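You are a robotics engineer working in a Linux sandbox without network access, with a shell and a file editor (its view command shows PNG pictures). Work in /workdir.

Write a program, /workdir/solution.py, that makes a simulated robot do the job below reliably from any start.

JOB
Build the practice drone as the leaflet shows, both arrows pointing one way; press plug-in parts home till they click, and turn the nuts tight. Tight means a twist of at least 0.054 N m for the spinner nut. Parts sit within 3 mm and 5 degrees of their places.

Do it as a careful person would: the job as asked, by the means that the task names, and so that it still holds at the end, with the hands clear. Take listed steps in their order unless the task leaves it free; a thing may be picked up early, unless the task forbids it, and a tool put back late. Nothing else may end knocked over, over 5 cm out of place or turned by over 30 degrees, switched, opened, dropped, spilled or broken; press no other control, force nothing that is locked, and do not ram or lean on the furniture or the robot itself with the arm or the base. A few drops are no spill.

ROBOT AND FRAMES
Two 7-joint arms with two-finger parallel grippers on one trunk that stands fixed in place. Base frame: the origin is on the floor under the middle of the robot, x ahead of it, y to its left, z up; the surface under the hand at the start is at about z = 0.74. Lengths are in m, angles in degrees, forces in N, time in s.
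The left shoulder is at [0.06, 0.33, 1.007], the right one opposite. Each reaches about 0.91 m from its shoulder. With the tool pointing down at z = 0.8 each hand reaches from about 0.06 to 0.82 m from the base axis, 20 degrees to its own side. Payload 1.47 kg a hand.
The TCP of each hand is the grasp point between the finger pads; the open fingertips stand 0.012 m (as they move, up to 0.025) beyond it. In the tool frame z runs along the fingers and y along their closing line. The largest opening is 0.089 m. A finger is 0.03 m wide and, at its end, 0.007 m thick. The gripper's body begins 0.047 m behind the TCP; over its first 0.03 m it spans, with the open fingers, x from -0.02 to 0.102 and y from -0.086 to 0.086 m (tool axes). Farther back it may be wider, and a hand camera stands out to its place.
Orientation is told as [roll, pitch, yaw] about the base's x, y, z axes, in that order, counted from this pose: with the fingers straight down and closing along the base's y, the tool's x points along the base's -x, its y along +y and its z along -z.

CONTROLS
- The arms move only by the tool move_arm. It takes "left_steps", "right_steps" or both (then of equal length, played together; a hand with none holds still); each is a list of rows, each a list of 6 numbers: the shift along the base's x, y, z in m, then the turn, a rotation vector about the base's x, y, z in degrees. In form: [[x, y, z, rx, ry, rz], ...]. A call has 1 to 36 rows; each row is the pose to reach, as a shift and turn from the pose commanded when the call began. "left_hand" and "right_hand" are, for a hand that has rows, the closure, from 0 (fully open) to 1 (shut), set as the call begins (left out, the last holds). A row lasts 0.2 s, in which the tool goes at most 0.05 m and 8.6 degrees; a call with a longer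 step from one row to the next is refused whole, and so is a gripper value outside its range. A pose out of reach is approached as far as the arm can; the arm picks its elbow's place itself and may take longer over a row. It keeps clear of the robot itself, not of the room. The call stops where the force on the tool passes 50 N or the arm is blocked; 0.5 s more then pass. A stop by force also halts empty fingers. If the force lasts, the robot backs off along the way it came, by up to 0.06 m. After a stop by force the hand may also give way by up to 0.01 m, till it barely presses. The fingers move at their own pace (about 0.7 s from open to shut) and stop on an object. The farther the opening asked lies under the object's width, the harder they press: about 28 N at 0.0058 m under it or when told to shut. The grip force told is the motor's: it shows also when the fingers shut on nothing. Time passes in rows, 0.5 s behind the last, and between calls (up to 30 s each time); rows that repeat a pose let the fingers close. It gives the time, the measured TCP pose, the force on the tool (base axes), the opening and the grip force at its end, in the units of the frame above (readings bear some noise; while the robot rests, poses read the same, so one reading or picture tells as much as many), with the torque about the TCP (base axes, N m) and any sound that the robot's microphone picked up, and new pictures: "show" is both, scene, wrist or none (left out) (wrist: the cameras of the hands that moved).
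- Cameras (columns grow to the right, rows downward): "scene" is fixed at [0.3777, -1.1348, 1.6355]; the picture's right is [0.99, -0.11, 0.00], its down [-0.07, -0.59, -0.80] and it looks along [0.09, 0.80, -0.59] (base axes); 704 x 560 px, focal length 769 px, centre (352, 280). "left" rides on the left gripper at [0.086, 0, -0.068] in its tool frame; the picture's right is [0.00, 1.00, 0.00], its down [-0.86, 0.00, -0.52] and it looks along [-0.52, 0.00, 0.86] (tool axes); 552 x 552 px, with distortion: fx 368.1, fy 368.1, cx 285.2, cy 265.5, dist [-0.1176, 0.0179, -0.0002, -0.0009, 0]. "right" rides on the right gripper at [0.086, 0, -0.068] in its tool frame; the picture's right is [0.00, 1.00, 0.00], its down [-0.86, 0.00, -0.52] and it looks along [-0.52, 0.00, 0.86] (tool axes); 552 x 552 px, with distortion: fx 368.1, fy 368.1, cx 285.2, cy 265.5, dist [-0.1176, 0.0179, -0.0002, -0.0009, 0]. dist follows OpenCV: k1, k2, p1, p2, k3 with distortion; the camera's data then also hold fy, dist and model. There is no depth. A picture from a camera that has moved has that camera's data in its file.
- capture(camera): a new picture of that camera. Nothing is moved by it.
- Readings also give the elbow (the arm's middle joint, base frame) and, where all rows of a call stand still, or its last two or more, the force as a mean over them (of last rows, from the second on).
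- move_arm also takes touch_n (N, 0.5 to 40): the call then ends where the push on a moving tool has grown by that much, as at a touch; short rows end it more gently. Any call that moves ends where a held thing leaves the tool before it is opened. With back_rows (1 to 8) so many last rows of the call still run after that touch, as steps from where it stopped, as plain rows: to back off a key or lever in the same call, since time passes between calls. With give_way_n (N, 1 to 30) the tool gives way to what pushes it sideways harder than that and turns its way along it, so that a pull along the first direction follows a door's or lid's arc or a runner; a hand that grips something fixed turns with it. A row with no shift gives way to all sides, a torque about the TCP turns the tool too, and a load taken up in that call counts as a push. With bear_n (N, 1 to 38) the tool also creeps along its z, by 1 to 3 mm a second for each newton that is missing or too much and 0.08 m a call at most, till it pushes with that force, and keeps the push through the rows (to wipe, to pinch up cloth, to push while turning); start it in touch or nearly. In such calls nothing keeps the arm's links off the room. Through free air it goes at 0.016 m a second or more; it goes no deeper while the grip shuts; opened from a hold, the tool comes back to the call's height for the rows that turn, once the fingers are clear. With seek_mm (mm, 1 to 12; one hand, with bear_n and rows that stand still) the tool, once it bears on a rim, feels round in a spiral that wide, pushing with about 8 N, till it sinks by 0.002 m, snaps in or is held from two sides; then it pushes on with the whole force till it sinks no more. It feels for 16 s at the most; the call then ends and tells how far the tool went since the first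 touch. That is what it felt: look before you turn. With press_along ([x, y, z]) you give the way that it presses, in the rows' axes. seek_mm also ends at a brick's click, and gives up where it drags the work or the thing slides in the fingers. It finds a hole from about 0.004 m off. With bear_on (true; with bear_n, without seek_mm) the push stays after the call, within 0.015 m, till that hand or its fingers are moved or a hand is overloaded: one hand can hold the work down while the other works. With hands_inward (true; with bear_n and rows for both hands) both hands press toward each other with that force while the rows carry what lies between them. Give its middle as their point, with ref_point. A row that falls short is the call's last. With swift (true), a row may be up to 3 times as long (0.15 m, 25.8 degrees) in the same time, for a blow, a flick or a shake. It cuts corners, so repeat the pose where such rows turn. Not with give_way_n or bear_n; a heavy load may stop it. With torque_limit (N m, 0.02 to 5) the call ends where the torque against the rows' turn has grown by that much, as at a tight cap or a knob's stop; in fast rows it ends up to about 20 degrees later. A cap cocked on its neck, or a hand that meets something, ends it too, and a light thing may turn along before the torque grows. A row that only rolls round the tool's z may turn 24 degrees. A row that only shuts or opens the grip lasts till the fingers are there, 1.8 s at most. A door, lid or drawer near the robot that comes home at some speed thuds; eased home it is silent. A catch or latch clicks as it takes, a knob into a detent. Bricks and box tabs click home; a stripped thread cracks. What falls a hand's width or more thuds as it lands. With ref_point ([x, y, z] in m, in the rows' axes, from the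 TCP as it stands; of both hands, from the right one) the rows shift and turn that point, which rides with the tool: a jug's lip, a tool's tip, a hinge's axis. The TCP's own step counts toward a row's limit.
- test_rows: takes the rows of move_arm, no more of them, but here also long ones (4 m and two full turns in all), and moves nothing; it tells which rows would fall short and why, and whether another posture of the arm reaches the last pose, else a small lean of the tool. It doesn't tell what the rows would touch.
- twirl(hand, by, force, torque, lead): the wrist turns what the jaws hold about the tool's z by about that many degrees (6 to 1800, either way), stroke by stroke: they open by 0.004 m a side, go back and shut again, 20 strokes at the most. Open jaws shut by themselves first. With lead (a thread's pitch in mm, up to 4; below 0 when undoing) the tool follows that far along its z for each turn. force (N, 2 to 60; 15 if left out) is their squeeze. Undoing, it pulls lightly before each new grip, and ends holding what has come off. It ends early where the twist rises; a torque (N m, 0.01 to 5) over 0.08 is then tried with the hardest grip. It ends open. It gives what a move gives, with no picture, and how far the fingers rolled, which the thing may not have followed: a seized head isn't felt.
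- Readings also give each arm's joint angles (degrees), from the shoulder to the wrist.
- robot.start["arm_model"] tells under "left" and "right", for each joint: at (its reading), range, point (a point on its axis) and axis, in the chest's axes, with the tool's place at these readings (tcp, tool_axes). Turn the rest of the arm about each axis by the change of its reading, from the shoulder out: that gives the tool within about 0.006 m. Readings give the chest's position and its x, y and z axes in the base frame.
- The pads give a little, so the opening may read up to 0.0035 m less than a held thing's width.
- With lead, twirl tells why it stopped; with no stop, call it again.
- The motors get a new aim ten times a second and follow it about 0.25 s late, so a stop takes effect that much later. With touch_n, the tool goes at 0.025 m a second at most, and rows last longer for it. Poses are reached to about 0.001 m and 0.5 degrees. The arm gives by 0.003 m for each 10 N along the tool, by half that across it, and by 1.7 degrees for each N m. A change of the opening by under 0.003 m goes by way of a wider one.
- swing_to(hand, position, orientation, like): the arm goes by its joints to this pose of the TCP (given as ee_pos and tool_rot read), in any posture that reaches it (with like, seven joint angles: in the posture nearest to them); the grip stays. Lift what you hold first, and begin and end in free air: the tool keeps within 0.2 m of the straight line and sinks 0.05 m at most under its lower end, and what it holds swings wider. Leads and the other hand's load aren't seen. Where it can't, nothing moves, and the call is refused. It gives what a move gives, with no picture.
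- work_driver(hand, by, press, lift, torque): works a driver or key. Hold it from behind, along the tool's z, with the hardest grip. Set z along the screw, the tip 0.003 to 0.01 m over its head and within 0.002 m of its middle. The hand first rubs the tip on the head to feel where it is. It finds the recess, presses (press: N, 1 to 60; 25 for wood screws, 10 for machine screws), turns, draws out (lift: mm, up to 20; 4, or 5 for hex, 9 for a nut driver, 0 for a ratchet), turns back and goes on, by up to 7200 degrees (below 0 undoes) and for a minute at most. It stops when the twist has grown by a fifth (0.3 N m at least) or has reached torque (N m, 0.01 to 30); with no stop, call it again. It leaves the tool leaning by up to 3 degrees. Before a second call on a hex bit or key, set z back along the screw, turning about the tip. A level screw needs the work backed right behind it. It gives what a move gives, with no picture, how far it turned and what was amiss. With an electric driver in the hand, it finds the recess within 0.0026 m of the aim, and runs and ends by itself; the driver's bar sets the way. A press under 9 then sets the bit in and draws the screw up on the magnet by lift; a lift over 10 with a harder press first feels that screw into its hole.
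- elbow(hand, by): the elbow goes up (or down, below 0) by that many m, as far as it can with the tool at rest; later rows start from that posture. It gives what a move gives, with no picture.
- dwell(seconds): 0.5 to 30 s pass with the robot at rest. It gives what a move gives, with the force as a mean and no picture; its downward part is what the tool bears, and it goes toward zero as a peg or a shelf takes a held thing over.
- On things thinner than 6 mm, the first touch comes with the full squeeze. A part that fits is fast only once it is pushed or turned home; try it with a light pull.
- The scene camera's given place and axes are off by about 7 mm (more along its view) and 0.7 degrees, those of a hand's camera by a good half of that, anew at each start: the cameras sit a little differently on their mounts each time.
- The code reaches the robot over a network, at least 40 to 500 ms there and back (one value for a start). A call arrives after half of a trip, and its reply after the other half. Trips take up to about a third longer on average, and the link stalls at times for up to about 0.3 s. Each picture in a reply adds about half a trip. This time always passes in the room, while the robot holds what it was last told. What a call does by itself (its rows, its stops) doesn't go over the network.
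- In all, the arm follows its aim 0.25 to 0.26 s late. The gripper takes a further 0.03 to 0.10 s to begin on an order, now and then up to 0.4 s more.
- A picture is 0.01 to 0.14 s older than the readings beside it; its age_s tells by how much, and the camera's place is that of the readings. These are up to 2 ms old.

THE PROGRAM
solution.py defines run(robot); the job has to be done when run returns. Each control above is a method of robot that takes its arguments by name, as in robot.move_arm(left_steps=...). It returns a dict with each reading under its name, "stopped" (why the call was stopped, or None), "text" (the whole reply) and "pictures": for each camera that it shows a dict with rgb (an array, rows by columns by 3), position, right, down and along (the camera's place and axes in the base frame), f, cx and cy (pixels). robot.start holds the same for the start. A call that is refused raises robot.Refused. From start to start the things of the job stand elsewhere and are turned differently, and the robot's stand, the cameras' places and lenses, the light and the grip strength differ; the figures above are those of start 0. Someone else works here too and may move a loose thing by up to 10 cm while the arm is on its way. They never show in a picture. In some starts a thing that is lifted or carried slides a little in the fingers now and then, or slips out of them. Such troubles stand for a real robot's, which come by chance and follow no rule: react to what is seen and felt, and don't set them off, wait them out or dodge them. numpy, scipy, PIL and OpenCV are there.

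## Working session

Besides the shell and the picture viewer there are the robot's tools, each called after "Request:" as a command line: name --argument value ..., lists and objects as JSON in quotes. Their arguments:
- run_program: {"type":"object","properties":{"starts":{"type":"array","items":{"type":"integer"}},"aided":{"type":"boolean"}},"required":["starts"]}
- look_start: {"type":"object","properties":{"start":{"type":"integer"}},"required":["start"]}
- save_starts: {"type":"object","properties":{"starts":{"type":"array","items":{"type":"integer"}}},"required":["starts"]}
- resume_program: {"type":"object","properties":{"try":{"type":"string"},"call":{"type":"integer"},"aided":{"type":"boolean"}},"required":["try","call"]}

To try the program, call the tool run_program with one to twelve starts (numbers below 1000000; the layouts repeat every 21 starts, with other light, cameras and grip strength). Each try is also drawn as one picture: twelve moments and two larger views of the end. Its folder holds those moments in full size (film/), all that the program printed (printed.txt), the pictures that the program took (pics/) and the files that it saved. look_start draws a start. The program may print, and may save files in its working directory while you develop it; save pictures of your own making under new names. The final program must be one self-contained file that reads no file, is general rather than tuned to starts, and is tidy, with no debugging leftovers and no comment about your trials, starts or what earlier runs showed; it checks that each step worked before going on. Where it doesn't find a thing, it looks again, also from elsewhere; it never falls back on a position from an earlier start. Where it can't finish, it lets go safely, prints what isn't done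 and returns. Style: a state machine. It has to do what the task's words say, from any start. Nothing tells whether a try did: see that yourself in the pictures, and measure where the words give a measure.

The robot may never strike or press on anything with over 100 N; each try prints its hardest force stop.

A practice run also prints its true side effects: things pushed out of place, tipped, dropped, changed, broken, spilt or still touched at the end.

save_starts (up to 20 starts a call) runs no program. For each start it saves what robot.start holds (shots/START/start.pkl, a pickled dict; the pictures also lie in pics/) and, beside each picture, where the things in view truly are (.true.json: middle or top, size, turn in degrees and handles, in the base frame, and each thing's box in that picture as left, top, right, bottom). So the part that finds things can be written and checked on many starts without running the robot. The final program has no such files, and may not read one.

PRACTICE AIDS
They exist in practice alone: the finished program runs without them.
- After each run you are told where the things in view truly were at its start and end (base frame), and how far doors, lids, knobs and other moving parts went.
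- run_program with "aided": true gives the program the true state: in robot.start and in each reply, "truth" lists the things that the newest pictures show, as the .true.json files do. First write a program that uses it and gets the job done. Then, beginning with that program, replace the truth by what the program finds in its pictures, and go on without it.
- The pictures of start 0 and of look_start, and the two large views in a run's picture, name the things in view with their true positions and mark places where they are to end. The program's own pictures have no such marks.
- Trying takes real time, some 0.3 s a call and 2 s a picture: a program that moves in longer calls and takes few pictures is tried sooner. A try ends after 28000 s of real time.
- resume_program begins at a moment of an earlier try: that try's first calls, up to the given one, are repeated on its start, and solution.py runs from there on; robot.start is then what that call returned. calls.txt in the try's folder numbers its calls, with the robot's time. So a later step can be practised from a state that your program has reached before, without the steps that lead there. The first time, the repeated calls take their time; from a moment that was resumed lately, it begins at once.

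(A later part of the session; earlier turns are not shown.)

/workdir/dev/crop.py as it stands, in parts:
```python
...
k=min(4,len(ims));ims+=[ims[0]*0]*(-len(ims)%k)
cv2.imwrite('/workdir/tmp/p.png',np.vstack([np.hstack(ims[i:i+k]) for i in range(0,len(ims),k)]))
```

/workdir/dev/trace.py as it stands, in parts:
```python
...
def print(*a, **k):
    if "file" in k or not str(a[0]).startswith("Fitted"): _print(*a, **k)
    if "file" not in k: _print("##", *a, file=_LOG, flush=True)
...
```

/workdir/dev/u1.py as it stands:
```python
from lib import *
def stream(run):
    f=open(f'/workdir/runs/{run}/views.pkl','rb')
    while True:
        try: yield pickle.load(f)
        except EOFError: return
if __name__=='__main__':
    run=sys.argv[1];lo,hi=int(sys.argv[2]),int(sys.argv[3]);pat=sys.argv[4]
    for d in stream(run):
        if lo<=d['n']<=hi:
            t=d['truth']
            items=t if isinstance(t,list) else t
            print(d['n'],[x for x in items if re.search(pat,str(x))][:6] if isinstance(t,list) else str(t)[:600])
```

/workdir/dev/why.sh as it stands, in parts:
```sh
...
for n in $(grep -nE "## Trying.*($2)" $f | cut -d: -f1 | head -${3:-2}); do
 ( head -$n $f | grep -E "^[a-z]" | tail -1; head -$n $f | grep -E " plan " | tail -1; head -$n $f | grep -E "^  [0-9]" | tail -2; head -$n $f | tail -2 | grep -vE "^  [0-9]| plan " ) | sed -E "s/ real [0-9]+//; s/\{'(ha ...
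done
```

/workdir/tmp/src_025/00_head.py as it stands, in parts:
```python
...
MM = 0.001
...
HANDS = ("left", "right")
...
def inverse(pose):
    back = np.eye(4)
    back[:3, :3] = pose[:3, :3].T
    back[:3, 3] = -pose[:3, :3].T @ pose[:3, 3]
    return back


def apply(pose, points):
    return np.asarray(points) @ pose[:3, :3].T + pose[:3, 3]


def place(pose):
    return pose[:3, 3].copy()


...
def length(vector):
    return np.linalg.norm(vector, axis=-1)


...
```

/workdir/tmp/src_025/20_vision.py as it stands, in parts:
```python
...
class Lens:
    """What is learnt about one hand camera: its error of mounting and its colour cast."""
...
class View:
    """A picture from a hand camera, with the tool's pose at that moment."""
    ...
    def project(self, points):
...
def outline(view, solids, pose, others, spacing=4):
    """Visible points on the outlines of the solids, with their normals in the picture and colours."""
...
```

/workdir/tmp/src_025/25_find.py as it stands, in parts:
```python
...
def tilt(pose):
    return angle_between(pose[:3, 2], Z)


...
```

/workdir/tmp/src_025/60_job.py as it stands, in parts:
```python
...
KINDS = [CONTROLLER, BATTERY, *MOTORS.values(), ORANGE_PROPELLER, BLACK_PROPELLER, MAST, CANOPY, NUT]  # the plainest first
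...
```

```bash
cd /workdir; f=runs/025_start59/trace.txt; n=$(grep -n "is not in its place" $f | head -1 | cut -d: -f1); sed -n "$((n-110)),$((n+40))p" $f | sed -E "s/ real [0-9]+//; s/J=\[[^]]*\]//; s/  +/ /g" | cut -c1-190
```

```text
 61 95.9 l move_1 {'show': 'wrist'} [647.1 -20.3 209.6] y79.2 t0.2 F[-0.2 0.6 0.3] w89.2 
 fit/calibrate 0.89 n11217 d[0. 0. 0.][ 0. 0. -0.]
 find flight controller: ['0.86 [ 601.6 -388.2 1.5] y137.7 t10.0']
 find battery: ['0.85 [ 741. -374.4 0. ] y145.9 t0.0']
 find red motor: ['0.91 [430.5 428. 0. ] y60.6 t0.0']
 find green motor: ['0.89 [613. 436.9 0. ] y35.9 t0.0']
 find blue motor: ['0.87 [471.7 271.5 8. ] y34.9 t0.0']
 find yellow motor: ['0.90 [477.7 -7.5 0. ] y34.0 t0.0']
 find orange propeller: ['0.87 [638.4 238.3 16. ] y12.0 t0.0', '0.71 [649.4 185.7 16. ] y11.8 t0.0']
 find black propeller: ['0.85 [627.2 291.1 16. ] y12.0 t0.0', '0.85 [615.9 343.9 16. ] y11.9 t0.0']
 find antenna mast: ['0.88 [ 704.1 -218.8 0. ] y2.4 t0.0']
 find canopy: ['0.90 [ 748.3 -488.3 0. ] y94.1 t0.0']
 find spinner nut: ['0.75 [ 556.9 -342.4 8. ] y-0.1 t0.0', '0.71 [ 455.1 -170.5 0. ] y15.8 t0.0', '0.71 [ 508.3 -569.7 0. ] y46.2 t0.0', '0.67 [ 478. -131. 0.] y0.4 t0.0']
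choose []
inspect [flight controller]
 plan fit direct=True right cost 17 lean 0 w36 from [ 601.6 -388.2 1.5] y137.7 t10.0 to [643.2 -64.2 31. ] y175.5 t0.0 0.3s
 62 129.0 l swing [329.8 600. 309.8] y44.9 t0.0 F[ 0.5 -0.6 -0.4] w89.2 
 63 133.6 r move_20 {'hand': 0.0} [ 599.9 -396.6 109.5] y-7.7 t0.2 F[ 0.2 -0.7 0. ] w88.6 
 64 135.0 r move_4 {'hand': 0.0} [ 611.5 -388. 101.2] y-5.9 t0.1 F[ 0.1 0.2 -0.2] w88.6 
 65 135.7 r move_1 {'show': 'wrist'} [ 611.4 -388.2 101.4] y-5.9 t0.0 F[0.1 0.5 0.3] w88.6 
 66 140.3 r move_20 {'hand': 0.0} [ 587. -351. 93.2] y-64.9 t30.8 F[-0.1 -0.4 0. ] w88.6 
 67 141.3 r move_2 {'hand': 0.0} [ 586.7 -351.4 93.3] y-65.7 t30.8 F[-0.8 0. -0.6] w88.6 
 68 142.0 r move_1 {'show': 'wrist'} [ 586.6 -351.4 93.3] y-65.7 t30.8 F[ 0. 0.6 -0.4] w88.6 
 find flight controller: ['0.87 [ 602.6 -387.9 0.6] y138.1 t8.2']
 plan fit direct=True right cost 18 lean 0 w36 from [ 602.6 -387.9 0.6] y138.1 t8.2 to [643.2 -64.2 31. ] y175.5 t0.0 0.2s
grasp [flight controller]
 69 148.7 r move_20 {'hand': 0.46} [ 601.6 -375.3 93.7] y23.5 t1.4 F[ 0. -0.1 0.7] w47.7 
 70 151.0 r move_9 {'hand': 0.46} [ 605. -382.6 92.2] y47.6 t8.0 F[ 0.3 -0.3 0.7] w47.7 
 71 153.4 r move_9 {'touch_n': 8, 'hand': 0.46} [ 605. -382.1 62.1] y47.6 t8.0 F[ 0. -0.4 0.4] w47.7 
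 72 154.1 r move_1 {'show': 'wrist'} [ 604.8 -382. 62.1] y47.5 t8.0 F[ 0.2 -0.9 -0.2] w47.7 
 fit/grasp 0.94 n139 d[-0.2 -0.2 0. ][ 0. -0. 0.2]
 73 155.2 r move_2 [ 605.6 -384.4 62.1] y48.1 t8.1 F[ 0. -0.2 0.3] w47.7 
 74 157.8 r move_10 {'touch_n': 5} [ 605.3 -384.6 35.8] y48.1 t8.1 F[-0.5 0.1 -0.4] w47.7 
 75 159.3 r move_4 {'hand': 1.0} [ 605.3 -384.7 35.8] y48.1 t8.1 F[-0.1 0.1 0. ] w35.9 
 76 160.1 r move_1 {'show': 'wrist'} [ 605.3 -384.7 35.8] y48.1 t8.1 F[-0.2 -0.3 0.6] w35.9 
 fit/grasp 0.84 n121 d[0.4 0.3 0. ][0. 0. 0.2]
 77 162.3 r move_8 [ 605.3 -384.3 66.4] y48.1 t8.1 F[ 0.2 -0.4 0. ] w35.9 
carry [flight controller]
 78 163.1 r move_1 {'show': 'wrist'} [ 605.4 -384.3 66.4] y48.1 t8.1 F[0.1 0.3 0.3] w35.9 
 fit/track_held 0.88 n121 d[ 0. -0. 0.][0. 0. 0.]
 fit/track_held 0.87 n121 d[0. 0. 0.][0. 0. 0.]
 fit/track_held 0.89 n122 d[0.4 0.4 0.3][ 0.9 -0.8 0. ]
 79 165.6 r move_9 [ 605.8 -384.3 110.5] y48.1 t8.1 F[-0.3 -0.2 0.5] w35.9 
 80 170.1 r move_20 [642.1 -81.4 112.6] y83.7 t0.7 F[ 0.4 -0.6 -0.4] w35.9 
 81 171.5 r move_4 [644.4 -63.6 111.4] y85.9 t0.2 F[-0.9 0.2 0. ] w35.9 
 82 173.1 r move_5 {'touch_n': 8} [643.4 -64. 97.9] y85.9 t0.3 F[-0.3 0.4 -1. ] w35.9 
line_up [flight controller]
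 83 173.8 r move_1 {'show': 'wrist'} [643.6 -64.7 98. ] y85.9 t0.3 F[-0.4 -0.7 -0.7] w35.9 
 fit/track_held 0.75 n121 d[-0. 0. 0.][0. 0. 0.]
 fit/track_held 0.75 n121 d[ 0. 0. -0.1][0. 0. 0.]
 fit/track_held 0.79 n122 d[0.1 0.9 0.6][ 1.5 -0.1 -0. ]
 fit/track_frame 0.92 n663 d[ 0.3 -0.3 0. ][0. 0. 0.]
insert [flight controller]
 84 175.3 r move_4 [642.8 -64.1 87.2] y85.4 t0.3 F[ 0.6 -0.1 0. ] w35.9 
 85 179.6 r move_17 {'touch_n': 7} [643.8 -64.6 66.5] y85.5 t0.7 F[-0.5 -0.2 -0.4] w35.9 ['snap'] the force on the tool changed by as much as was asked 
 86 180.4 r move_1 [643.3 -64.5 66.6] y85.4 t0.7 F[ 1.7 -0.3 -0.4] w35.9 
 87 181.9 r move_3 {'hand': 0.5} [643.2 -64.1 66.4] y85.4 t0.5 F[-0.8 -0.2 0.3] w44.1 
 88 184.5 r move_10 [643.8 -63.1 117.2] y85.4 t0.5 F[ 1.3 -0.7 -0.7] w44.1 
check [flight controller]
 89 185.2 r move_1 {'show': 'wrist'} [643.9 -63.1 117.1] y85.4 t0.5 F[0.4 0.2 0.1] w44.1 
 fit/track_frame 0.91 n733 d[-0.1 0.3 0. ][ 0. 0. -0.1]
 fit/seen_at_seat 0.96 n122 d[0.1 0.1 0.5][ 0. 0. -0.3]
## Fitted: flight controller
 TRUTH check [] []
choose [flight controller]
inspect [canopy]
 plan fit direct=True right cost 14 lean 0 w48 from [ 748.3 -488.3 0. ] y94.1 t0.0 to [643.4 -64.2 30. ] y175.5 t0.0 0.3s
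 90 190.2 r move_20 {'hand': 0.0} [ 740.8 -459.4 108.2] y106.2 t0.2 F[-0.6 0. 0.1] w88.9 
 91 191.6 r move_4 {'hand': 0.0} [ 745.2 -476.2 107. ] y107.3 t0.4 F[ 0.8 -0.3 -0.1] w88.9 
 92 192.4 r move_1 {'show': 'wrist'} [ 745. -477.1 107.2] y107.3 t0.3 F[ 0.3 0.2 -0.7] w88.9 
 93 197.0 r move_20 {'hand': 0.0} [ 740.5 -462.8 103. ] y6.8 t17.6 F[ 0.8 -0.2 0.4] w88.9 
 94 200.9 r move_17 {'hand': 0.0} [ 735.9 -451.6 99.3] y-72.9 t31.1 F[-0.2 -0.3 -0.6] w88.9 
 95 201.7 r move_1 {'show': 'wrist'} [ 735.8 -451.5 99.2] y-72.9 t31.0 F[-0.4 0.1 0.1] w88.9 
 find canopy: ['0.94 [ 748.3 -487.8 0. ] y94.0 t0.0']
 plan fit direct=True right cost 13 lean 0 w48 from [ 748.3 -487.8 0. ] y94.0 t0.0 to [643.4 -64.2 30. ] y175.5 t0.0 0.2s
grasp [canopy]
 96 208.0 r move_20 {'hand': 0.32} [ 748. -485.5 92.7] y0.7 t1.4 F[0.2 0.6 0.3] w60.3 
 97 209.4 r move_4 {'hand': 0.32} [ 748.4 -486.7 92.1] y3.9 t0.3 F[0.7 0.2 0. ] w60.3 
 98 211.7 r move_9 {'touch_n': 8, 'hand': 0.32} [ 748.7 -486.8 63.6] y3.8 t0.2 F[-0.2 -0.8 0. ] w60.3 
 99 212.5 r move_1 {'show': 'wrist'} [ 749. -486.4 63.9] y3.9 t0.3 F[ 0.6 0.3 -0.3] w60.3 
 fit/grasp 1.00 n313 d[-0.4 0.3 0. ][ 0. 0. -0.]
 100 213.3 r move_1 [ 747.5 -487.7 64.3] y4.2 t0.1 F[0.4 0.8 0.2] w60.3 
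 101 216.3 r move_12 {'touch_n': 5} [ 748.4 -487.8 30.3] y4.2 t0.1 F[ 0.6 -0.7 -0.3] w60.3 
 102 217.8 r move_4 {'hand': 1.0} [ 748.5 -487.9 30.8] y4.2 t0.1 F[ 0.2 0.9 -0.4] w48.4 
 103 218.6 r move_1 {'show': 'wrist'} [ 748.5 -487.9 30.8] y4.2 t0.1 F[-1.3 0.8 0.9] w48.4 
 fit/grasp 0.97 n351 d[-0.4 -0.1 0. ][-0. 0. 0.3]
 104 220.9 r move_8 [ 748. -488.3 62.4] y4.2 t0.1 F[ 0.5 0. -0.3] w48.4 
carry [canopy]
 105 221.6 r move_1 {'show': 'wrist'} [ 748. -488.4 62.1] y4.2 t0.1 F[ 0.1 -0.6 0. ] w48.4 
 fit/track_held 0.95 n351 d[ 0. -0. 0.][-0. 0. 0.]
 fit/track_held 0.99 n351 d[0. 0. 0.][0. 0. 0.]
 fit/track_held 1.00 n350 d[0.3 0. 0.4][-0. 0.4 -0. ]
 106 224.3 r move_10 [ 747.6 -488.4 114.2] y4.1 t0.1 F[ 0.3 -0.2 0.5] w48.4 
 107 228.9 r move_20 [ 672.5 -180.9 114.9] y63.1 t0.1 F[-0.9 -0.9 0.2] w48.4 
 108 231.4 r move_10 [642.6 -64.3 114.4] y85.5 t0.1 F[-0.1 1. 0.5] w48.4 
 109 233.4 r move_7 {'touch_n': 8} [643.1 -64.5 90.9] y85.4 t0.1 F[ 0. 0.5 -0.5] w48.4 
line_up [canopy]
 110 234.2 r move_1 {'show': 'wrist'} [643.2 -64.4 91. ] y85.4 t0.1 F[ 0.8 -1. -0.5] w48.4 
 fit/track_held 0.98 n351 d[0. 0. 0.][-0. -0. -0.]
 fit/track_held 0.99 n351 d[0. 0. 0.][0. 0. 0.]
 fit/track_held 1.00 n350 d[0. 0.4 0.5][-0.3 0. 0. ]
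 fit/track_frame 0.93 n606 d[ 0.4 -0. 0. ][0. 0. 0.]
insert [canopy]
 111 235.7 r move_4 [643.8 -62.3 82.8] y85.4 t0.1 F[ 0. 0.8 -0.4] w48.4 
 112 239.7 r move_17 {'touch_n': 7} [643.6 -63.4 60.6] y85.4 t0.1 F[-1.4 -3.2 5.3] w48.4 ['snap'] 
 113 240.7 r move_2 [643.3 -63.5 61.8] y85.9 t0.1 F[ 0.5 -0.3 -0.7] w48.4 ['pop'] 
 114 242.0 r move_3 {'hand': 0.36} [643.3 -63.5 61.7] y85.9 t0.1 F[ 0. -0.5 0.6] w56.4 
 115 244.6 r move_10 [643.5 -63.1 111.2] y85.9 t0.1 F[-0.2 0.8 -0.1] w56.4 
check [canopy]
 116 245.3 r move_1 {'show': 'wrist'} [643.6 -62.9 111.4] y85.9 t0.1 F[ 0.6 -0.3 -0.4] w56.4 
## Trying again: the canopy is not in its place
recover [canopy]
 117 246.1 r move_1 [643.6 -62.9 111.3] y85.9 t0.1 F[0.7 0.5 0. ] w56.4 
 118 247.5 r move_3 {'hand': 0.27} [643.6 -62.9 111.3] y85.9 t0.1 F[0.1 0.4 0.4] w64.1 
 119 250.1 r move_10 [643.3 -62.1 162.1] y85.9 t0.2 F[ 0.6 0.4 -0.4] w64.1 
 120 252.8 r move_11 [643.4 -62.6 220.4] y85.9 t0.1 F[-0.2 0.7 -0.1] w64.1 
 121 255.5 r swing [ 330.5 -600.5 309.9] y-45.1 t0.0 F[ 1.5 -0.4 0.9] w64.1 
 122 260.8 r move_20 {'hand': 0.0} [ 511.6 -253.2 243. ] y31.7 t40.9 F[ 0. -0.1 0.2] w88.6 
 123 263.4 r move_10 {'hand': 0.0} [ 573.9 -135. 219.4] y58.5 t55.0 F[ 0.5 -0.7 -0.7] w88.6 
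 124 264.1 r move_1 {'show': 'wrist'} [ 573.6 -135.2 219.6] y58.1 t55.0 F[ 0.5 -0.1 -0.3] w88.6 
 125 268.8 r move_20 {'hand': 0.0} [ 655.9 -115.1 233.9] y-23.4 t17.7 F[0. 0. 0.4] w88.6 
 126 271.7 r move_12 {'hand': 0.0} [ 693.6 -105. 239.7] y-62.0 t0.2 F[ 0.2 -0.3 1.5] w88.6 
 127 272.5 r move_1 {'show': 'wrist'} [ 693.5 -105.1 239.8] y-62.0 t0.2 F[-0.3 -0.1 0.6] w88.6 
 fit/track_frame 0.84 n1142 d[0.1 0.6 0. ][ 0. 0. -0.]
choose [canopy]
inspect [canopy]
 plan fit direct=True right cost 14 lean 0 w48 from [643.7 -64.2 30. ] y175.5 t0.0 to [643.8 -63.7 30. ] y175.5 t0.0 0.2s
 128 277.6 r move_20 {'hand': 0.0} [654.8 -59.6 138.8] y23.9 t0.2 F[-0.3 -0.9 -0.3] w88.6 
 129 278.3 r move_1 {'hand': 0.0} [654.7 -59.7 137.7] y24.4 t0.2 F[ 0.5 0.2 -0.6] w88.6 
 130 279.1 r move_1 {'show': 'wrist'} [654.7 -59.7 137.7] y24.4 t0.2 F[ 0.2 -0.4 0.4] w88.6 
 131 283.7 r move_20 {'hand': 0.0} [628.6 -30.6 130.8] y-59.9 t29.6 F[0. 0.4 0.9] w88.6 
 132 285.3 r move_5 {'hand': 0.0} [627.3 -29.8 129.6] y-65.0 t31.2 F[0. 0.5 0.2] w88.6 
 133 286.0 r move_1 {'show': 'wrist'} [627.2 -29.5 129.9] y-65.0 t31.2 F[-0.6 0. 0.7] w88.6 
 fit/track_frame 0.84 n1644 d[-0.4 0.3 0. ][ 0. 0. -0.]
 find canopy: []
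 find canopy: []
 find canopy: []
search [canopy]
 134 295.4 r move_20 {'hand': 0.0} [595.4 -16.9 206.5] y39.7 t15.8 F[0.5 0.5 0. ] w88.6 
 135 300.0 r move_20 {'hand': 0.0} [561.7 -4.6 283.1] y144.3 t0.1 F[ 0.2 -0.1 -0.6] w88.6 
 136 300.7 r move_1 {'show': 'wrist'} [561.9 -4.7 283.2] y144.3 t0.1 F[ 0.3 -0.7 -0.1] w88.6 
 137 305.4 r move_20 {'hand': 0.0} [599.9 -63.6 297.3] y50.8 t24.4 F[-0.4 0.3 -0.1] w88.6 
 138 307.7 r move_9 {'hand': 0.0} [609.7 -79. 300. ] y24.8 t31.0 F[ 0.2 -0.8 -0.4] w88.6 
 139 308.5 r move_1 {'show': 'wrist'} [609.7 -79.1 300.1] y24.8 t31.0 F[0.6 0.6 0.1] w88.6 
 fit/track_frame 0.86 n1073 d[-0.3 -0.1 0. ][ 0. 0. -0.]
 find canopy: []
 find canopy: []
 find canopy: ['0.50 [940.7 -66.5 87.5] y81.0 t0.0']
 140 324.4 r swing [ 330. -600. 310.1] y-44.7 t0.0 F[-1.4 -0.7 0.1] w88.6 
 141 325.1 l move_1 {'hand': 0.0} [330.2 600.1 309.9] y44.9 t0.1 F[-0.1 -0.1 0.9] w89.2 
 142 327.3 l swing [381.7 600.1 237.1] y0.1 t31.2 F[ 0. -0.2 0.5] w89.2 
```

```bash
cd /workdir && f=runs/025_start53/trace.txt; n=$(grep -n "has left its shaft" $f | head -1 | cut -d: -f1); sed -n "$((n-52)),$((n+3))p" $f | sed -E "s/ real [0-9]+//; s/J=\[[^]]*\]//; s/  +/ /g" | cut -c1-220; tail -n +$n $f | grep -E " plan |find|^##" | cut -c1-170 | head -30
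```

```text
choose [orange propeller]
inspect [spinner nut]
 plan fit direct=True right cost 5 lean 0 w16 from [ 558.2 -373. 0. ] y23.2 t0.0 to [464.9 -94.4 69.5] y134.5 t0.0 0.1s
 549 1251.6 l move_14 [603. -43.2 219.7] y-91.2 t25.1 F[-0.3 -0.5 0.2] w24.2 
 550 1253.9 l swing [329.5 600.4 310. ] y45.0 t0.2 F[-0.1 0.6 -0.2] w24.2 
 551 1259.3 r move_20 {'hand': 0.0} [ 557.3 -379.8 101.5] y-6.0 t0.3 F[-0.5 0. 0.3] w89.0 
 552 1260.5 r move_3 {'hand': 0.0} [ 563.3 -374.4 94.7] y-5.1 t0.3 F[ 0.3 0. -0.6] w89.0 
 553 1261.3 r move_1 {'show': 'wrist'} [ 563.4 -374.6 95. ] y-5.2 t0.2 F[-0.4 -0.6 -0.7] w89.0 
 554 1265.9 r move_20 {'hand': 0.0} [ 535.9 -403.4 92.5] y54.3 t30.4 F[ 0.4 0.5 -0.1] w89.0 
 555 1266.9 r move_2 {'hand': 0.0} [ 535.1 -404.2 93. ] y55.1 t31.4 F[-0.2 -0.2 0. ] w89.0 
 556 1268.1 r move_3 {'hand': 0.0} [ 535.2 -404.5 85.4] y55.2 t31.3 F[ 0. -0.4 0.8] w89.0 
 557 1268.9 r move_1 {'show': 'wrist'} [ 535.2 -404.5 85.7] y55.1 t31.3 F[ 0.6 -0.2 0.3] w89.0 
 find spinner nut: ['0.76 [ 559. -372.9 0. ] y17.0 t0.0']
 plan fit direct=True right cost 5 lean 0 w16 from [ 559. -372.9 0. ] y17.0 t0.0 to [464.9 -94.4 69.5] y134.5 t0.0 0.1s
grasp [spinner nut]
 558 1270.5 r move_3 [ 536. -403.7 94.1] y55.1 t31.3 F[ 0.1 0.3 -0.1] w89.0 
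 559 1275.1 r move_20 {'hand': 0.68} [ 551.2 -381.7 93. ] y-41.9 t9.5 F[1. 0.1 0. ] w27.4 
 560 1278.1 r move_12 {'hand': 0.68} [ 559. -372.6 93. ] y-87.8 t0.5 F[1.1 0.2 0.1] w27.4 
 561 1280.5 r move_9 {'touch_n': 8, 'hand': 0.68} [ 558. -372.5 62.4] y-87.7 t0.5 F[-0.2 -0.5 -0.4] w27.4 
 562 1281.2 r move_1 {'show': 'wrist'} [ 558.1 -372.5 62.7] y-87.7 t0.5 F[ 0.1 -0.1 0.8] w27.4 
 fit/grasp 0.68 n38 d[0.1 0.4 0. ][ 0. 0. -0.]
 563 1282.1 r move_1 [ 558.7 -372.3 63.1] y-88.2 t0.3 F[-0.3 -0.6 -0.3] w27.4 
 564 1285.1 r move_12 {'touch_n': 5} [ 559.9 -373.3 27. ] y-88.1 t0.3 F[ 0. -0.6 0.4] w27.4 
 565 1286.7 r move_4 {'hand': 1.0} [ 559.2 -372.5 26.9] y-88.2 t0.3 F[-0.1 -0.2 0.1] w15.5 
 566 1287.5 r move_1 {'show': 'wrist'} [ 559.2 -372.5 26.9] y-88.2 t0.3 F[ 1.1 -0.5 -0.8] w15.5 
 fit/grasp 0.68 n31 d[0.2 0.3 0. ][ 0. -0. -0.]
 567 1289.8 r move_8 [ 559.8 -371.9 60.1] y-88.1 t0.3 F[ 0.8 -0.6 -0.8] w15.5 
carry [spinner nut]
 568 1290.6 r move_1 {'show': 'wrist'} [ 559.7 -372. 59.9] y-88.2 t0.3 F[ 0.9 -0.8 -1.1] w15.5 
 fit/track_held 0.35 n31 d[ 0. -0. 0.][ 0. -0. 0.]
 fit/track_held 0.34 n32 d[ 0. 0. -0.7][0. 0. 0.]
 fit/track_held 0.31 n32 d[ 0.2 -5.3 2.7][-0.4 -0. -0. ]
 569 1293.5 r move_11 [ 559.3 -373. 127. ] y-88.1 t0.2 F[ 0.2 -1. 0.1] w15.5 
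 570 1298.1 r move_20 [ 466.6 -103.8 128.3] y25.4 t0.1 F[-0.8 -1.2 -0.1] w15.5 
 571 1299.3 r move_3 [464. -94.9 128.3] y29.3 t0.1 F[ 0. -0.1 -0.4] w15.5 
line_up [spinner nut]
 572 1300.1 r move_1 {'show': 'wrist'} [464.1 -95.2 128.3] y29.3 t0.1 F[ 0.3 0.3 -0.3] w15.5 
 fit/track_held 0.48 n31 d[-0. -0. 0.][0. 0. 0.]
 fit/track_held 0.48 n31 d[ 0. 0. -0.1][0. 0. 0.]
 fit/track_held 1.00 n30 d[-2.5 -1.4 -2.7][ 0.2 -0.4 0. ]
 fit/track_frame 0.66 n272 d[ 0.2 -0.4 0. ][0. 0. 0.2]
 573 1301.3 r move_2 [467.6 -93.4 131.2] y29.8 t0.5 F[ 0.5 -0.3 0.8] w15.5 
 574 1302.1 r move_1 {'show': 'wrist'} [467.5 -93.4 130.9] y29.8 t0.5 F[0. 0.6 0.1] w15.5 
 fit/track_held 1.00 n30 d[-0. 0. 0.][ 0. 0. -0.]
 fit/track_held 1.00 n30 d[0. 0. 0.][0. 0. 0.]
 fit/track_held 1.00 n30 d[-0.1 -0.1 -0.2][ 0.2 -0.3 0. ]
 fit/track_frame 0.63 n267 d[ 0.1 -0.1 0. ][0. 0. 0.]
set_nut [spinner nut]
 575 1304.1 r move_6 [468.5 -93.8 114.8] y29.8 t0.5 F[-0.6 0.4 0.6] w15.5 
 576 1307.3 r move_12 {'touch_n': 3} [468.3 -92.9 104. ] y29.8 t0.5 F[-0.3 0.2 0.3] w15.5 the force on the tool changed by as much as was asked 
tighten [spinner nut]
 577 1326.4 r twirl {'by': 900, 'force': 12, 'torque': 0.08, 'lead': 0.8} [468.2 -92.5 101.5] y59.4 t0.8 F[-0.4 -0.2 0.3] w0.3 the grip shut on nothing {'fingers rolled': 150.0, 'strokes': 2}
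## Trying again: the nut has left its shaft
recover [spinner nut]
 578 1327.2 r move_1 [468.2 -92.5 101.5] y59.4 t0.8 F[ 0.1 0.6 -0.2] w0.3 
 579 1328.6 r move_3 {'hand': 0.9} [468.2 -92.5 101.5] y59.4 t0.8 F[ 0.1 -0.9 0.1] w7.9 
## Trying again: the nut has left its shaft
     plan fit direct=False right cost 3 lean 0 w16 from [ 500.5 -384.5    0. ] y-4.1 t0.0 to [ 516. -404.    0.] y-4.1 t0.0 7.2s
     find spinner nut: ['0.68 [ 502.1 -384.2    0. ] y8.9 t0.0']
     find spinner nut: ['0.69 [ 502.1 -384.2    0. ] y9.7 t0.0']
     find spinner nut: []
     plan fit direct=False right cost 3 lean 0 w16 from [ 502.1 -384.2    0. ] y9.7 t0.0 to [ 518. -404.    0.] y9.7 t0.0 7.6s
     plan fit direct=False right cost 3 lean 0 w16 from [ 518. -404.    0.] y9.7 t0.0 to [ 518. -404.    0.] y9.7 t0.0 7.5s
     find spinner nut: ['0.68 [ 521.  -403.9    0. ] y51.3 t0.0']
     find spinner nut: ['0.63 [ 521.2 -403.9    0. ] y56.7 t0.0']
     find spinner nut: []
     plan fit direct=False right cost 3 lean 0 w16 from [ 521.  -403.9    0. ] y51.3 t0.0 to [ 522. -404.    0.] y51.3 t0.0 7.3s
     plan fit direct=False right cost 3 lean 0 w16 from [ 522. -404.    0.] y51.3 t0.0 to [ 522. -404.    0.] y51.3 t0.0 7.7s
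     find spinner nut: ['0.70 [ 524.3 -403.5    0. ] y-13.2 t0.0']
     plan fit direct=False right cost 3 lean 0 w16 from [ 524.3 -403.5    0. ] y-13.2 t0.0 to [ 524. -404.    0.] y-13.2 t0.0 7.6s
     plan fit direct=False right cost 3 lean 0 w16 from [ 524. -404.    0.] y-13.2 t0.0 to [ 524. -404.    0.] y-13.2 t0.0 8.0s
     find spinner nut: ['0.70 [ 526.1 -404.3    0. ] y24.8 t0.0']
     plan fit direct=False right cost 3 lean 0 w16 from [ 526.1 -404.3    0. ] y24.8 t0.0 to [ 526. -404.    0.] y24.8 t0.0 7.7s
     plan fit direct=False right cost 3 lean 0 w16 from [ 526. -404.    0.] y24.8 t0.0 to [ 526. -404.    0.] y24.8 t0.0 7.9s
     find spinner nut: ['0.73 [ 528.5 -404.     0. ] y-17.5 t0.0']
     plan fit direct=False right cost 3 lean 0 w16 from [ 528.5 -404.     0. ] y-17.5 t0.0 to [ 528. -404.    0.] y-17.5 t0.0 7.4s
     plan fit direct=False right cost 3 lean 0 w16 from [ 528. -404.    0.] y-17.5 t0.0 to [ 528. -404.    0.] y-17.5 t0.0 7.4s
     find spinner nut: ['0.67 [ 530.3 -405.1    0. ] y19.3 t0.0']
     find spinner nut: ['0.58 [ 530.4 -405.2    0. ] y21.0 t0.0']
     find spinner nut: []
     plan fit direct=False right cost 3 lean 0 w16 from [ 530.3 -405.1    0. ] y19.3 t0.0 to [ 530. -404.    0.] y19.3 t0.0 7.0s
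     plan fit direct=False right cost 3 lean 0 w16 from [ 530. -404.    0.] y19.3 t0.0 to [ 530. -404.    0.] y19.3 t0.0 7.3s
     find spinner nut: ['0.71 [ 531.9 -405.1    0. ] y20.6 t0.0']
     plan fit direct=False right cost 3 lean 0 w16 from [ 531.9 -405.1    0. ] y20.6 t0.0 to [ 530. -404.    0.] y20.6 t0.0 7.4s
     plan fit direct=False right cost 3 lean 0 w16 from [ 530. -404.    0.] y20.6 t0.0 to [ 530. -404.    0.] y20.6 t0.0 7.8s
     find spinner nut: ['0.72 [ 532.4 -404.3    0. ] y-53.9 t0.0']
```

```bash
cd /workdir/dev && cat > pz.py <<'E'
# pz.py run n... : zoom on the fingers
from u1 import *
run=sys.argv[1];ns=[int(x) for x in sys.argv[2:]];ims=[];R=int(os.environ.get('RAD',70))
for d in stream(run):
    if d['n'] in ns:
        p=dict(d['pic']);p['rgb']=cv2.imdecode(p['rgb'],1);L=Lens();s=d['state'];L.error,L.gain=s['arms'][HANDS.index(d['hand'])][:2];v=View(p,L,d['opening'])
        c=v.project(apply(v.tool,Z*.022));k=190/R
        im=cv2.warpAffine(np.clip(v.rgb*1.3,0,255).astype(np.uint8)[:,:,::-1].copy(),np.array([[k,0,190-k*c[0]],[0,k,190-k*c[1]]]),(380,380),flags=cv2.INTER_CUBIC)
        if s['held'] is not None and s['part'] is not None and not os.environ.get('RAW'):
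            kind=next(q for q in KINDS if q.name==s['loose'][s['part']][0]);pose=v.tool@s['held']
            for q in v.project(apply(pose,outline(v,kind.solids,pose,[])[0])): cv2.circle(im,tuple(int(x) for x in np.round((q-c)*k+190)),1,(0,255,0),-1)
        cv2.putText(im,str(d['n']),(5,20),0,.6,(0,255,255),2);ims.append(im)
    if d['n']>max(ns): break
k=min(3,len(ims));ims+=[ims[0]*0]*(-len(ims)%k)
cv2.imwrite('/workdir/tmp/p.png',np.vstack([np.hstack(ims[i:i+k]) for i in range(0,len(ims),k)]))
E
python pz.py 025_start53 562 566 568 572 574
```

```text
(no output)
```

View /workdir/tmp/p.png

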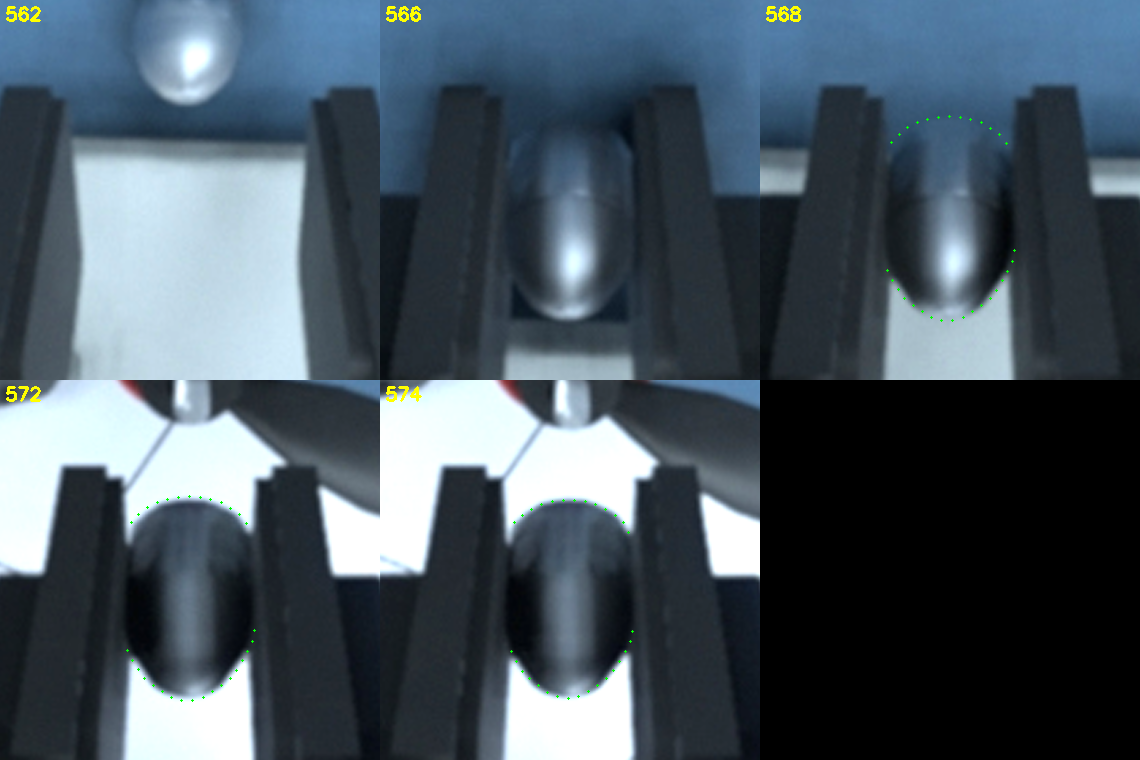

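```bash
cd /workdir/dev && cat > w3.py <<'E'
# real slides in the fingers, from aided runs
from u1 import *
n_all=0
for f in sorted(glob.glob('/workdir/runs/0*/views.pkl')):
    run=f.split('/')[3]
    if run[:3] not in sys.argv[1:]: continue
    first=None
    try:
      for d in stream(run):
        s=d['state']
        if s['held'] is None or s['part'] is None:
            first=None;prev=d;continue
        name=s['loose'][s['part']][0]
        def loc(d):
            p=dict(d['pic']);p['rgb']=None;v=View(p,Lens(),d['opening'])
            ts=[t for t in d['truth'] or [] if t['name'].split()[-1]==name.split()[-1] and length(np.array(t['centre'])-place(v.tool))<.06]
            return (v.tool,np.array(ts[0]['centre']),ts[0]['tilt']) if ts else None
        if first is None:
            first=loc(prev) or loc(d);n_all+=1;h0=s['held'];told=False
            if first is None: continue
        c=loc(d)
        if c is None: continue
        delta=c[1]-apply(c[0]@inverse(first[0]),first[1]);est=place(c[0]@s['held'])-place(c[0]@h0)
        if (length(delta)>1.8*MM or length(est)>.5*MM) and d['opening']>.002 and not told:
            print(run,d['n'],name,'true',(c[0][:3,:3].T@delta*1e3).round(1),'tilt',first[2],c[2],'est',(c[0][:3,:3].T@est*1e3).round(1),'w',round(d['opening']*1e3,1),'lean',round(180-tilt(c[0])));told=length(est)>.5*MM
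    except Exception as e: print(run,'err',e)
print(n_all,'carries')
E
python w3.py 013 014 015 016 017 023 024
```

```text
015_start21 126 canopy true [ 0.  -1.1  0.2] tilt 0 0 est [ 1.2  0.1 -0.9] w 48.3 lean 1
015_start21 180 red motor true [-0.5 -0.9  3.1] tilt 0 0 est [-2.  -0.3  2.2] w 27.4 lean 10
015_start21 362 orange propeller true [-0.1 53.1  0.9] tilt 0 0 est [0. 0. 0.] w 16.0 lean 0
015_start21 367 orange propeller true [-0.3 52.7  0.9] tilt 0 0 est [0. 0. 0.] w 16.0 lean 0
015_start21 369 orange propeller true [-0.5 52.5  0.3] tilt 0 0 est [0. 0. 0.] w 16.0 lean 0
015_start31 188 red motor true [-1.3  1.   0.2] tilt 90 0 est [ 3.6 -1.2 -0.1] w 27.9 lean 53
015_start31 335 black propeller true [ 0.2 53.   0.7] tilt 0 0 est [0. 0. 0.] w 16.2 lean 0
015_start31 340 black propeller true [ 0.3 52.2  0.4] tilt 0 1 est [0. 0. 0.] w 16.2 lean 0
015_start31 342 black propeller true [ 0.2 52.7  0.7] tilt 0 4 est [-0.3  0.5  0.4] w 16.2 lean 4
015_start31 451 spinner nut true [-0.8  0.9 -0.6] tilt 0 4 est [ 1.1  0.5 -0.7] w 16.5 lean 4
015_start34 230 canopy true [0.8 0.4 0.5] tilt 0 0 est [ 0.5 -0.1 -1.4] w 58.2 lean 0
015_start34 338 green motor true [-0.2 -0.2  3.9] tilt 0 0 est [0. 0. 0.] w 27.8 lean 0
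015_start34 340 green motor true [-0.9 -0.4  4.1] tilt 0 0 est [0.1 0.  4.2] w 27.8 lean 0
015_start34 446 black propeller true [-0.4 52.4  0.3] tilt 0 0 est [0. 0. 0.] w 15.9 lean 10
015_start34 451 black propeller true [-0.1 53.5 -0.4] tilt 0 1 est [0. 0. 0.] w 15.9 lean 10
015_start34 500 orange propeller true [-0.1 54.4  0.8] tilt 0 0 est [0. 0. 0.] w 16.3 lean 0
015_start34 505 orange propeller true [-0.9 55.   1.3] tilt 0 1 est [0. 0. 0.] w 16.3 lean 0
017_start22 81 flight controller true [ 0.1 -0.4  4.1] tilt 0 1 est [ 0. -0.  0.] w 36.0 lean 0
017_start22 83 flight controller true [-0.3 -1.   4.1] tilt 0 1 est [ 0. -0.  4.] w 36.0 lean 0
017_start22 342 black propeller true [  0.2 -54.2   0.7] tilt 0 0 est [0. 0. 0.] w 16.0 lean 0
017_start22 347 black propeller true [ -0.3 -54.5  -0.2] tilt 0 1 est [-0.  0.  0.] w 16.0 lean 0
017_start22 369 orange propeller true [ 0.4 52.5  0.3] tilt 0 1 est [0. 0. 0.] w 16.0 lean 0
017_start22 374 orange propeller true [-0.5 52.7  0.2] tilt 0 1 est [-0. -0. -0.] w 16.0 lean 0
017_start22 539 spinner nut true [-1.  -0.2 -2.4] tilt 0 0 est [-0.  0.  0.] w 15.5 lean 0
017_start22 603 spinner nut true [-0.3 -0.2 -0.6] tilt 0 0 est [-2.1 -0.   2.3] w 16.1 lean 0
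017_start23 126 flight controller true [ 0.8 -0.5  1. ] tilt 0 1 est [-0.5  0.   0. ] w 36.3 lean 0
017_start23 219 red motor true [0.6 0.  3.9] tilt 0 0 est [-2.1  0.   2.1] w 27.6 lean 0
017_start23 246 green motor true [ 0.6 -0.1 24.9] tilt 0 1 est [0. 0. 0.] w 4.5 lean 0
017_start23 368 green motor true [ 0.2 -0.7 -0.2] tilt 1 0 est [ 2.  -0.  -1.8] w 28.3 lean 0
017_start23 526 orange propeller true [-0.4 52.9  0.5] tilt 0 0 est [0. 0. 0.] w 16.1 lean 10
017_start23 531 orange propeller true [ 0.  52.8  0.4] tilt 0 0 est [ 0. -0.  0.] w 16.1 lean 10
017_start23 663 spinner nut true [-1.7 -0.  -1. ] tilt 0 1 est [-0. -0. -0.] w 15.5 lean 0
017_start24 475 black propeller true [ -0.8 -54.8   0.4] tilt 0 0 est [0. 0. 0.] w 15.9 lean 0
017_start24 480 black propeller true [ -0.3 -54.5   0.1] tilt 0 1 est [-0.  0.  0.] w 15.9 lean 0
017_start30 415 black propeller true [  0.  -53.6   0.8] tilt 0 0 est [0. 0. 0.] w 15.8 lean 0
017_start30 420 black propeller true [ -0.1 -53.9   0.9] tilt 0 1 est [-0.  0.  0.] w 15.8 lean 0
017_start32 343 black propeller true [-0.2 53.8  0.4] tilt 0 0 est [0. 0. 0.] w 15.9 lean 0
017_start32 348 black propeller true [-0.8 54.1  1. ] tilt 0 0 est [-0.  0.  0.] w 15.9 lean 0
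017_start32 395 orange propeller true [-0.2 54.6  1. ] tilt 0 0 est [0. 0. 0.] w 16.0 lean 0
017_start32 400 orange propeller true [-0.2 54.9  0.6] tilt 0 0 est [-0. -0.  0.] w 16.0 lean 0
017_start36 270 blue motor true [-0.7  0.2 31.8] tilt 0 0 est [0. 0. 0.] w 27.8 lean 0
017_start36 275 blue motor true [-44.3 -30.8  35.6] tilt 0 0 est [-0. -0. -0.] w 27.8 lean 0
017_start36 277 blue motor true [-44.8 -30.9  35.3] tilt 0 0 est [ 0.  -0.   4.1] w 27.8 lean 0
017_start36 487 black propeller true [  0.1 -53.    0.1] tilt 0 1 est [0. 0. 0.] w 16.2 lean 20
017_start36 492 black propeller true [  0.2 -53.6   0.9] tilt 0 1 est [0. 0. 0.] w 16.2 lean 20
017_start37 295 black propeller true [-0.  54.7  0.7] tilt 0 0 est [0. 0. 0.] w 16.1 lean 0
017_start37 300 black propeller true [-0.1 54.   0.1] tilt 0 0 est [-0.  0. -0.] w 16.1 lean 0
017_start38 348 black propeller true [ 0.8 52.9  0.1] tilt 0 0 est [0. 0. 0.] w 16.0 lean 25
017_start38 353 black propeller true [ 0.6 52.   0.2] tilt 0 1 est [-0.  0.  0.] w 16.0 lean 25
017_start38 406 orange propeller true [-0.1 53.8  0.1] tilt 0 0 est [0. 0. 0.] w 15.9 lean 0
017_start38 411 orange propeller true [-0.3 54.4  0.3] tilt 0 1 est [-0.  0. -0.] w 15.9 lean 0
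017_start38 708 spinner nut true [-0.9  0.6  3.7] tilt 0 0 est [-0. -0.  0.] w 16.0 lean 0
017_start38 710 spinner nut true [ 0.1  0.7 -9.5] tilt 0 0 est [-0. -0.  0.] w 16.0 lean 0
017_start38 768 spinner nut true [-43.1  -7.1 -39.2] tilt 0 0 est [0. 0. 0.] w 16.1 lean 0
023_start25 355 black propeller true [ 0.5 54.2  0.1] tilt 0 0 est [0. 0. 0.] w 16.0 lean 0
023_start25 360 black propeller true [ 1.1 53.7  0.9] tilt 0 0 est [-0.  0.  0.] w 16.0 lean 0
023_start25 362 black propeller true [ 0.6 53.8  0.9] tilt 0 0 est [0.  0.1 0. ] w 16.0 lean 0
023_start26 372 black propeller true [ 0.6 52.9  0.3] tilt 0 0 est [0. 0. 0.] w 16.1 lean 0
023_start26 377 black propeller true [ 0.9 52.9  0.6] tilt 0 0 est [-0.  0.  0.] w 16.1 lean 0
023_start26 437 orange propeller true [ 0.6 54.2  0.8] tilt 0 0 est [0. 0. 0.] w 15.9 lean 0
023_start26 442 orange propeller true [ 0.4 54.4  0.8] tilt 0 0 est [-0. -0. -0.] w 15.9 lean 0
023_start26 764 spinner nut true [-0.2 -1.  -0.4] tilt 1 1 est [-6.9  0.   8.5] w 15.7 lean 0
023_start31 424 black propeller true [-0.6 52.6  0.1] tilt 0 0 est [0. 0. 0.] w 16.1 lean 0
023_start31 429 black propeller true [ 0.  52.9 -0.3] tilt 0 0 est [-0.  0. -0.] w 16.1 lean 0
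023_start34 313 black propeller true [-0.1 55.1  0.6] tilt 0 1 est [0. 0. 0.] w 16.0 lean 0
023_start34 318 black propeller true [-0.6 54.8  0.8] tilt 0 1 est [-0.  0.  0.] w 16.0 lean 0
023_start34 367 orange propeller true [ 0.1 53.8  0.4] tilt 0 0 est [0. 0. 0.] w 15.7 lean 0
023_start34 372 orange propeller true [-0.5 52.9  0.8] tilt 0 0 est [-0. -0.  0.] w 15.7 lean 0
023_start35 480 black propeller true [ 0.2 54.7  0.6] tilt 0 0 est [0. 0. 0.] w 16.1 lean 0
023_start35 485 black propeller true [ 0.  55.3  0.9] tilt 0 0 est [-0.  0.  0.] w 16.1 lean 0
023_start39 293 blue motor true [-1.1 -0.3 31.8] tilt 0 0 est [0. 0. 0.] w 28.0 lean 0
023_start39 297 blue motor true [-42.5  16.9  31.3] tilt 0 1 est [-0. -0.  0.] w 28.0 lean 0
023_start39 374 black propeller true [-0.6 54.6  0.6] tilt 0 0 est [0. 0. 0.] w 16.0 lean 0
023_start39 379 black propeller true [-0.  55.5  0.8] tilt 0 0 est [-0.  0.  0.] w 16.0 lean 0
023_start40 330 black propeller true [  0.2 -54.5   0.5] tilt 0 0 est [0. 0. 0.] w 15.7 lean 10
023_start40 335 black propeller true [ -0.  -54.5   0.9] tilt 0 0 est [-0.  0. -0.] w 15.7 lean 10
024_start21 324 green motor true [-0.7  0.7 25. ] tilt 0 1 est [0. 0. 0.] w 4.5 lean 0
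024_start21 560 black propeller true [-0.5 53.8 -0.5] tilt 0 0 est [0. 0. 0.] w 15.9 lean 10
024_start22 672 red motor true [-2.  -0.2 25.6] tilt 0 2 est [0. 0. 0.] w 4.3 lean 0
024_start22 970 black propeller true [ -0.4 -54.3   0.6] tilt 0 0 est [0. 0. 0.] w 15.7 lean 0
024_start22 975 black propeller true [ -1.  -54.5   0.8] tilt 0 0 est [-0.  0. -0.] w 15.7 lean 0
024_start24 452 battery true [-0.6  0.2 -1. ] tilt 90 0 est [-1.   0.   1.2] w 35.0 lean 30
024_start24 594 green motor true [-14.9  -1.1  21. ] tilt 0 1 est [-0.  0. -0.] w 4.3 lean 10
024_start28 1025 orange propeller true [ 0.4 52.9  0.5] tilt 0 0 est [0. 0. 0.] w 15.7 lean 0
024_start28 1030 orange propeller true [ 0.  53.2  0.1] tilt 0 0 est [-0. -0. -0.] w 15.7 lean 0
024_start32 1323 black propeller true [-0.6 53.5 -0. ] tilt 0 0 est [0. 0. 0.] w 16.0 lean 0
024_start41 954 black propeller true [ 0.5 52.7  3.3] tilt 0 3 est [0. 0. 0.] w 15.8 lean 3
024_start41 959 black propeller true [ 0.4 53.5  2.9] tilt 0 0 est [-0. -0. -0.] w 15.8 lean 0
504 carries
```

```bash
cd /workdir && f=runs/025_start51/trace.txt; n=$(grep -n "REFUSED" $f | head -1 | cut -d: -f1); sed -n "$((n-12)),$((n+3))p" $f | sed -E "s/ real [0-9]+//; s/  +/ /g" | cut -c1-200; echo; f=runs/025_start44/trace.txt; n=$(grep -n "left the tool" $f | head -1 | cut -d: -f1); sed -n "$((n-3)),$((n+300))p" $f | grep -vE "^  [0-9]+ .*(swing|move)|fit/" | sed -E "s/ real [0-9]+//; s/  +/ /g" | cut -c1-200 | head -40
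```

```text
 605 1494.0 r move_1 {'show': 'wrist'} [563.8 275.7 62. ] y46.0 t19.8 F[ 0.1 -0.5 -0.6] w15.6 J=[ 19 48 -24 48 14] 
 fit/track_held 0.73 n30 d[-0. 0. 0.][0. 0. 0.]
 fit/track_held 0.73 n30 d[ 0. 0. -0.3][0. 0. 0.]
 fit/track_held 0.74 n31 d[-0.5 -0.5 -1. ][-0.9 0.8 -0. ]
 606 1496.5 r move_8 {'touch_n': 2.5} [563.2 276.3 35.9] y45.8 t19.8 F[-0.6 0.1 0. ] w15.6 J=[ 18 47 -24 46 14] 
 607 1498.7 r move_7 {'touch_n': 2.5} [564.1 276.1 30.2] y45.8 t19.8 F[-0.4 0.1 0.3] w15.6 J=[ 18 47 -24 45 14] 
 608 1500.3 r move_3 {'hand': 0.73} [564.1 276. 30.2] y45.9 t19.8 F[0.5 0.3 0.1] w24.8 J=[ 18 47 -24 45 14] 
 609 1503.0 r move_10 [564.1 276.4 79.1] y45.8 t19.8 F[ 0.4 -0.4 0.4] w24.8 J=[ 19 47 -23 50 13] 
choose [spinner nut]
inspect [spinner nut]
 plan fit direct=True left cost 3 lean 0 w16 from [574. 216. 0.] y97.6 t0.0 to [677.8 116.8 69.5] y89.4 t0.0 0.2s
 610 1507.2 r move_16 [481.5 177.3 219.5] y45.8 t19.8 F[-0.9 -0.3 0.1] w24.8 J=[ 28 93 -19 45 16] 
 REFUSED swing_to it found no way there; nothing moved
## Trying again: it found no way there; nothing moved
recover [spinner nut]
 611 1508.5 r move_1 [481.4 177.4 219.7] y45.9 t19.8 F[0.3 0.3 0.5] w24.8 J=[ 28 93 -19 45 16] 

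## Trying again: stopped in row 1 (left hand): the held thing left the tool; the commanded pose is now the measured one
recover [blue motor]
choose [blue motor]
inspect [blue motor]
 plan fit direct=True left cost 6 lean 0 w28 from [487.3 277.2 0.1] y37.3 t0.4 to [466.2 -55.9 31. ] y-33.4 t0.0 1.1s
 find blue motor: []
 find blue motor: []
 find blue motor: []
search [blue motor]
 find blue motor: ['0.58 [496.1 269.9 22. ] y-150.6 t90.0']
 find blue motor: []
 find blue motor: []
choose [blue motor]
inspect [blue motor]
 plan fit direct=False left cost 46 lean 30 w28 from [496.1 269.9 22. ] y-150.6 t90.0 to [618. 314. 0.] y-120.6 t0.0 0.4s
 find blue motor: ['0.52 [492.3 271.8 14. ] y-148.6 t90.0']
 find blue motor: []
 find blue motor: []
search [blue motor]
 find blue motor: ['0.57 [492.5 271.9 14. ] y-147.7 t90.0']
 find blue motor: []
 find blue motor: []
choose [blue motor]
inspect [blue motor]
 plan fit direct=False left cost 48 lean 30 w28 from [492.5 271.9 14. ] y-147.7 t90.0 to [618. 314. 0.] y-117.7 t0.0 0.3s
 386 922.0 l elbow {'by': 0.2} [490. 286.4 102.9] y-5.7 t0.2 F[ 0.5 -0.7 0.2] w88.4 J=[ 65 135 -12 42 9] 
 find blue motor: ['0.52 [492.6 272. 14. ] y-147.7 t90.0']
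 find blue motor: []
 find blue motor: []
search [blue motor]
 393 938.1 l elbow {'by': 0.2} [582.1 278.1 253.7] y-5.7 t0.2 F[-0.3 -0.4 -0.4] w88.4 J=[ 55 101 -13 71 9] 
 find blue motor: ['0.64 [490.5 272.7 12.9] y-172.1 t64.6']
 find blue motor: []
 find blue motor: []
choose [blue motor]
inspect [blue motor]
 plan fit direct=False left cost 42 lean 10 w28 from [490.5 272.7 12.9] y-172.1 t64.6 to [618. 314. 0.] y-124.7 t0.0 0.5s
 398 954.3 l elbow {'by': 0.2} [494.5 287.9 110.8] y-5.4 t0.1 F[-0.8 0.5 0.2] w88.4 J=[ 61 133 -9 44 7] 
 find blue motor: ['0.51 [492.7 271.9 14. ] y-147.3 t90.0']
 find blue motor: []
```

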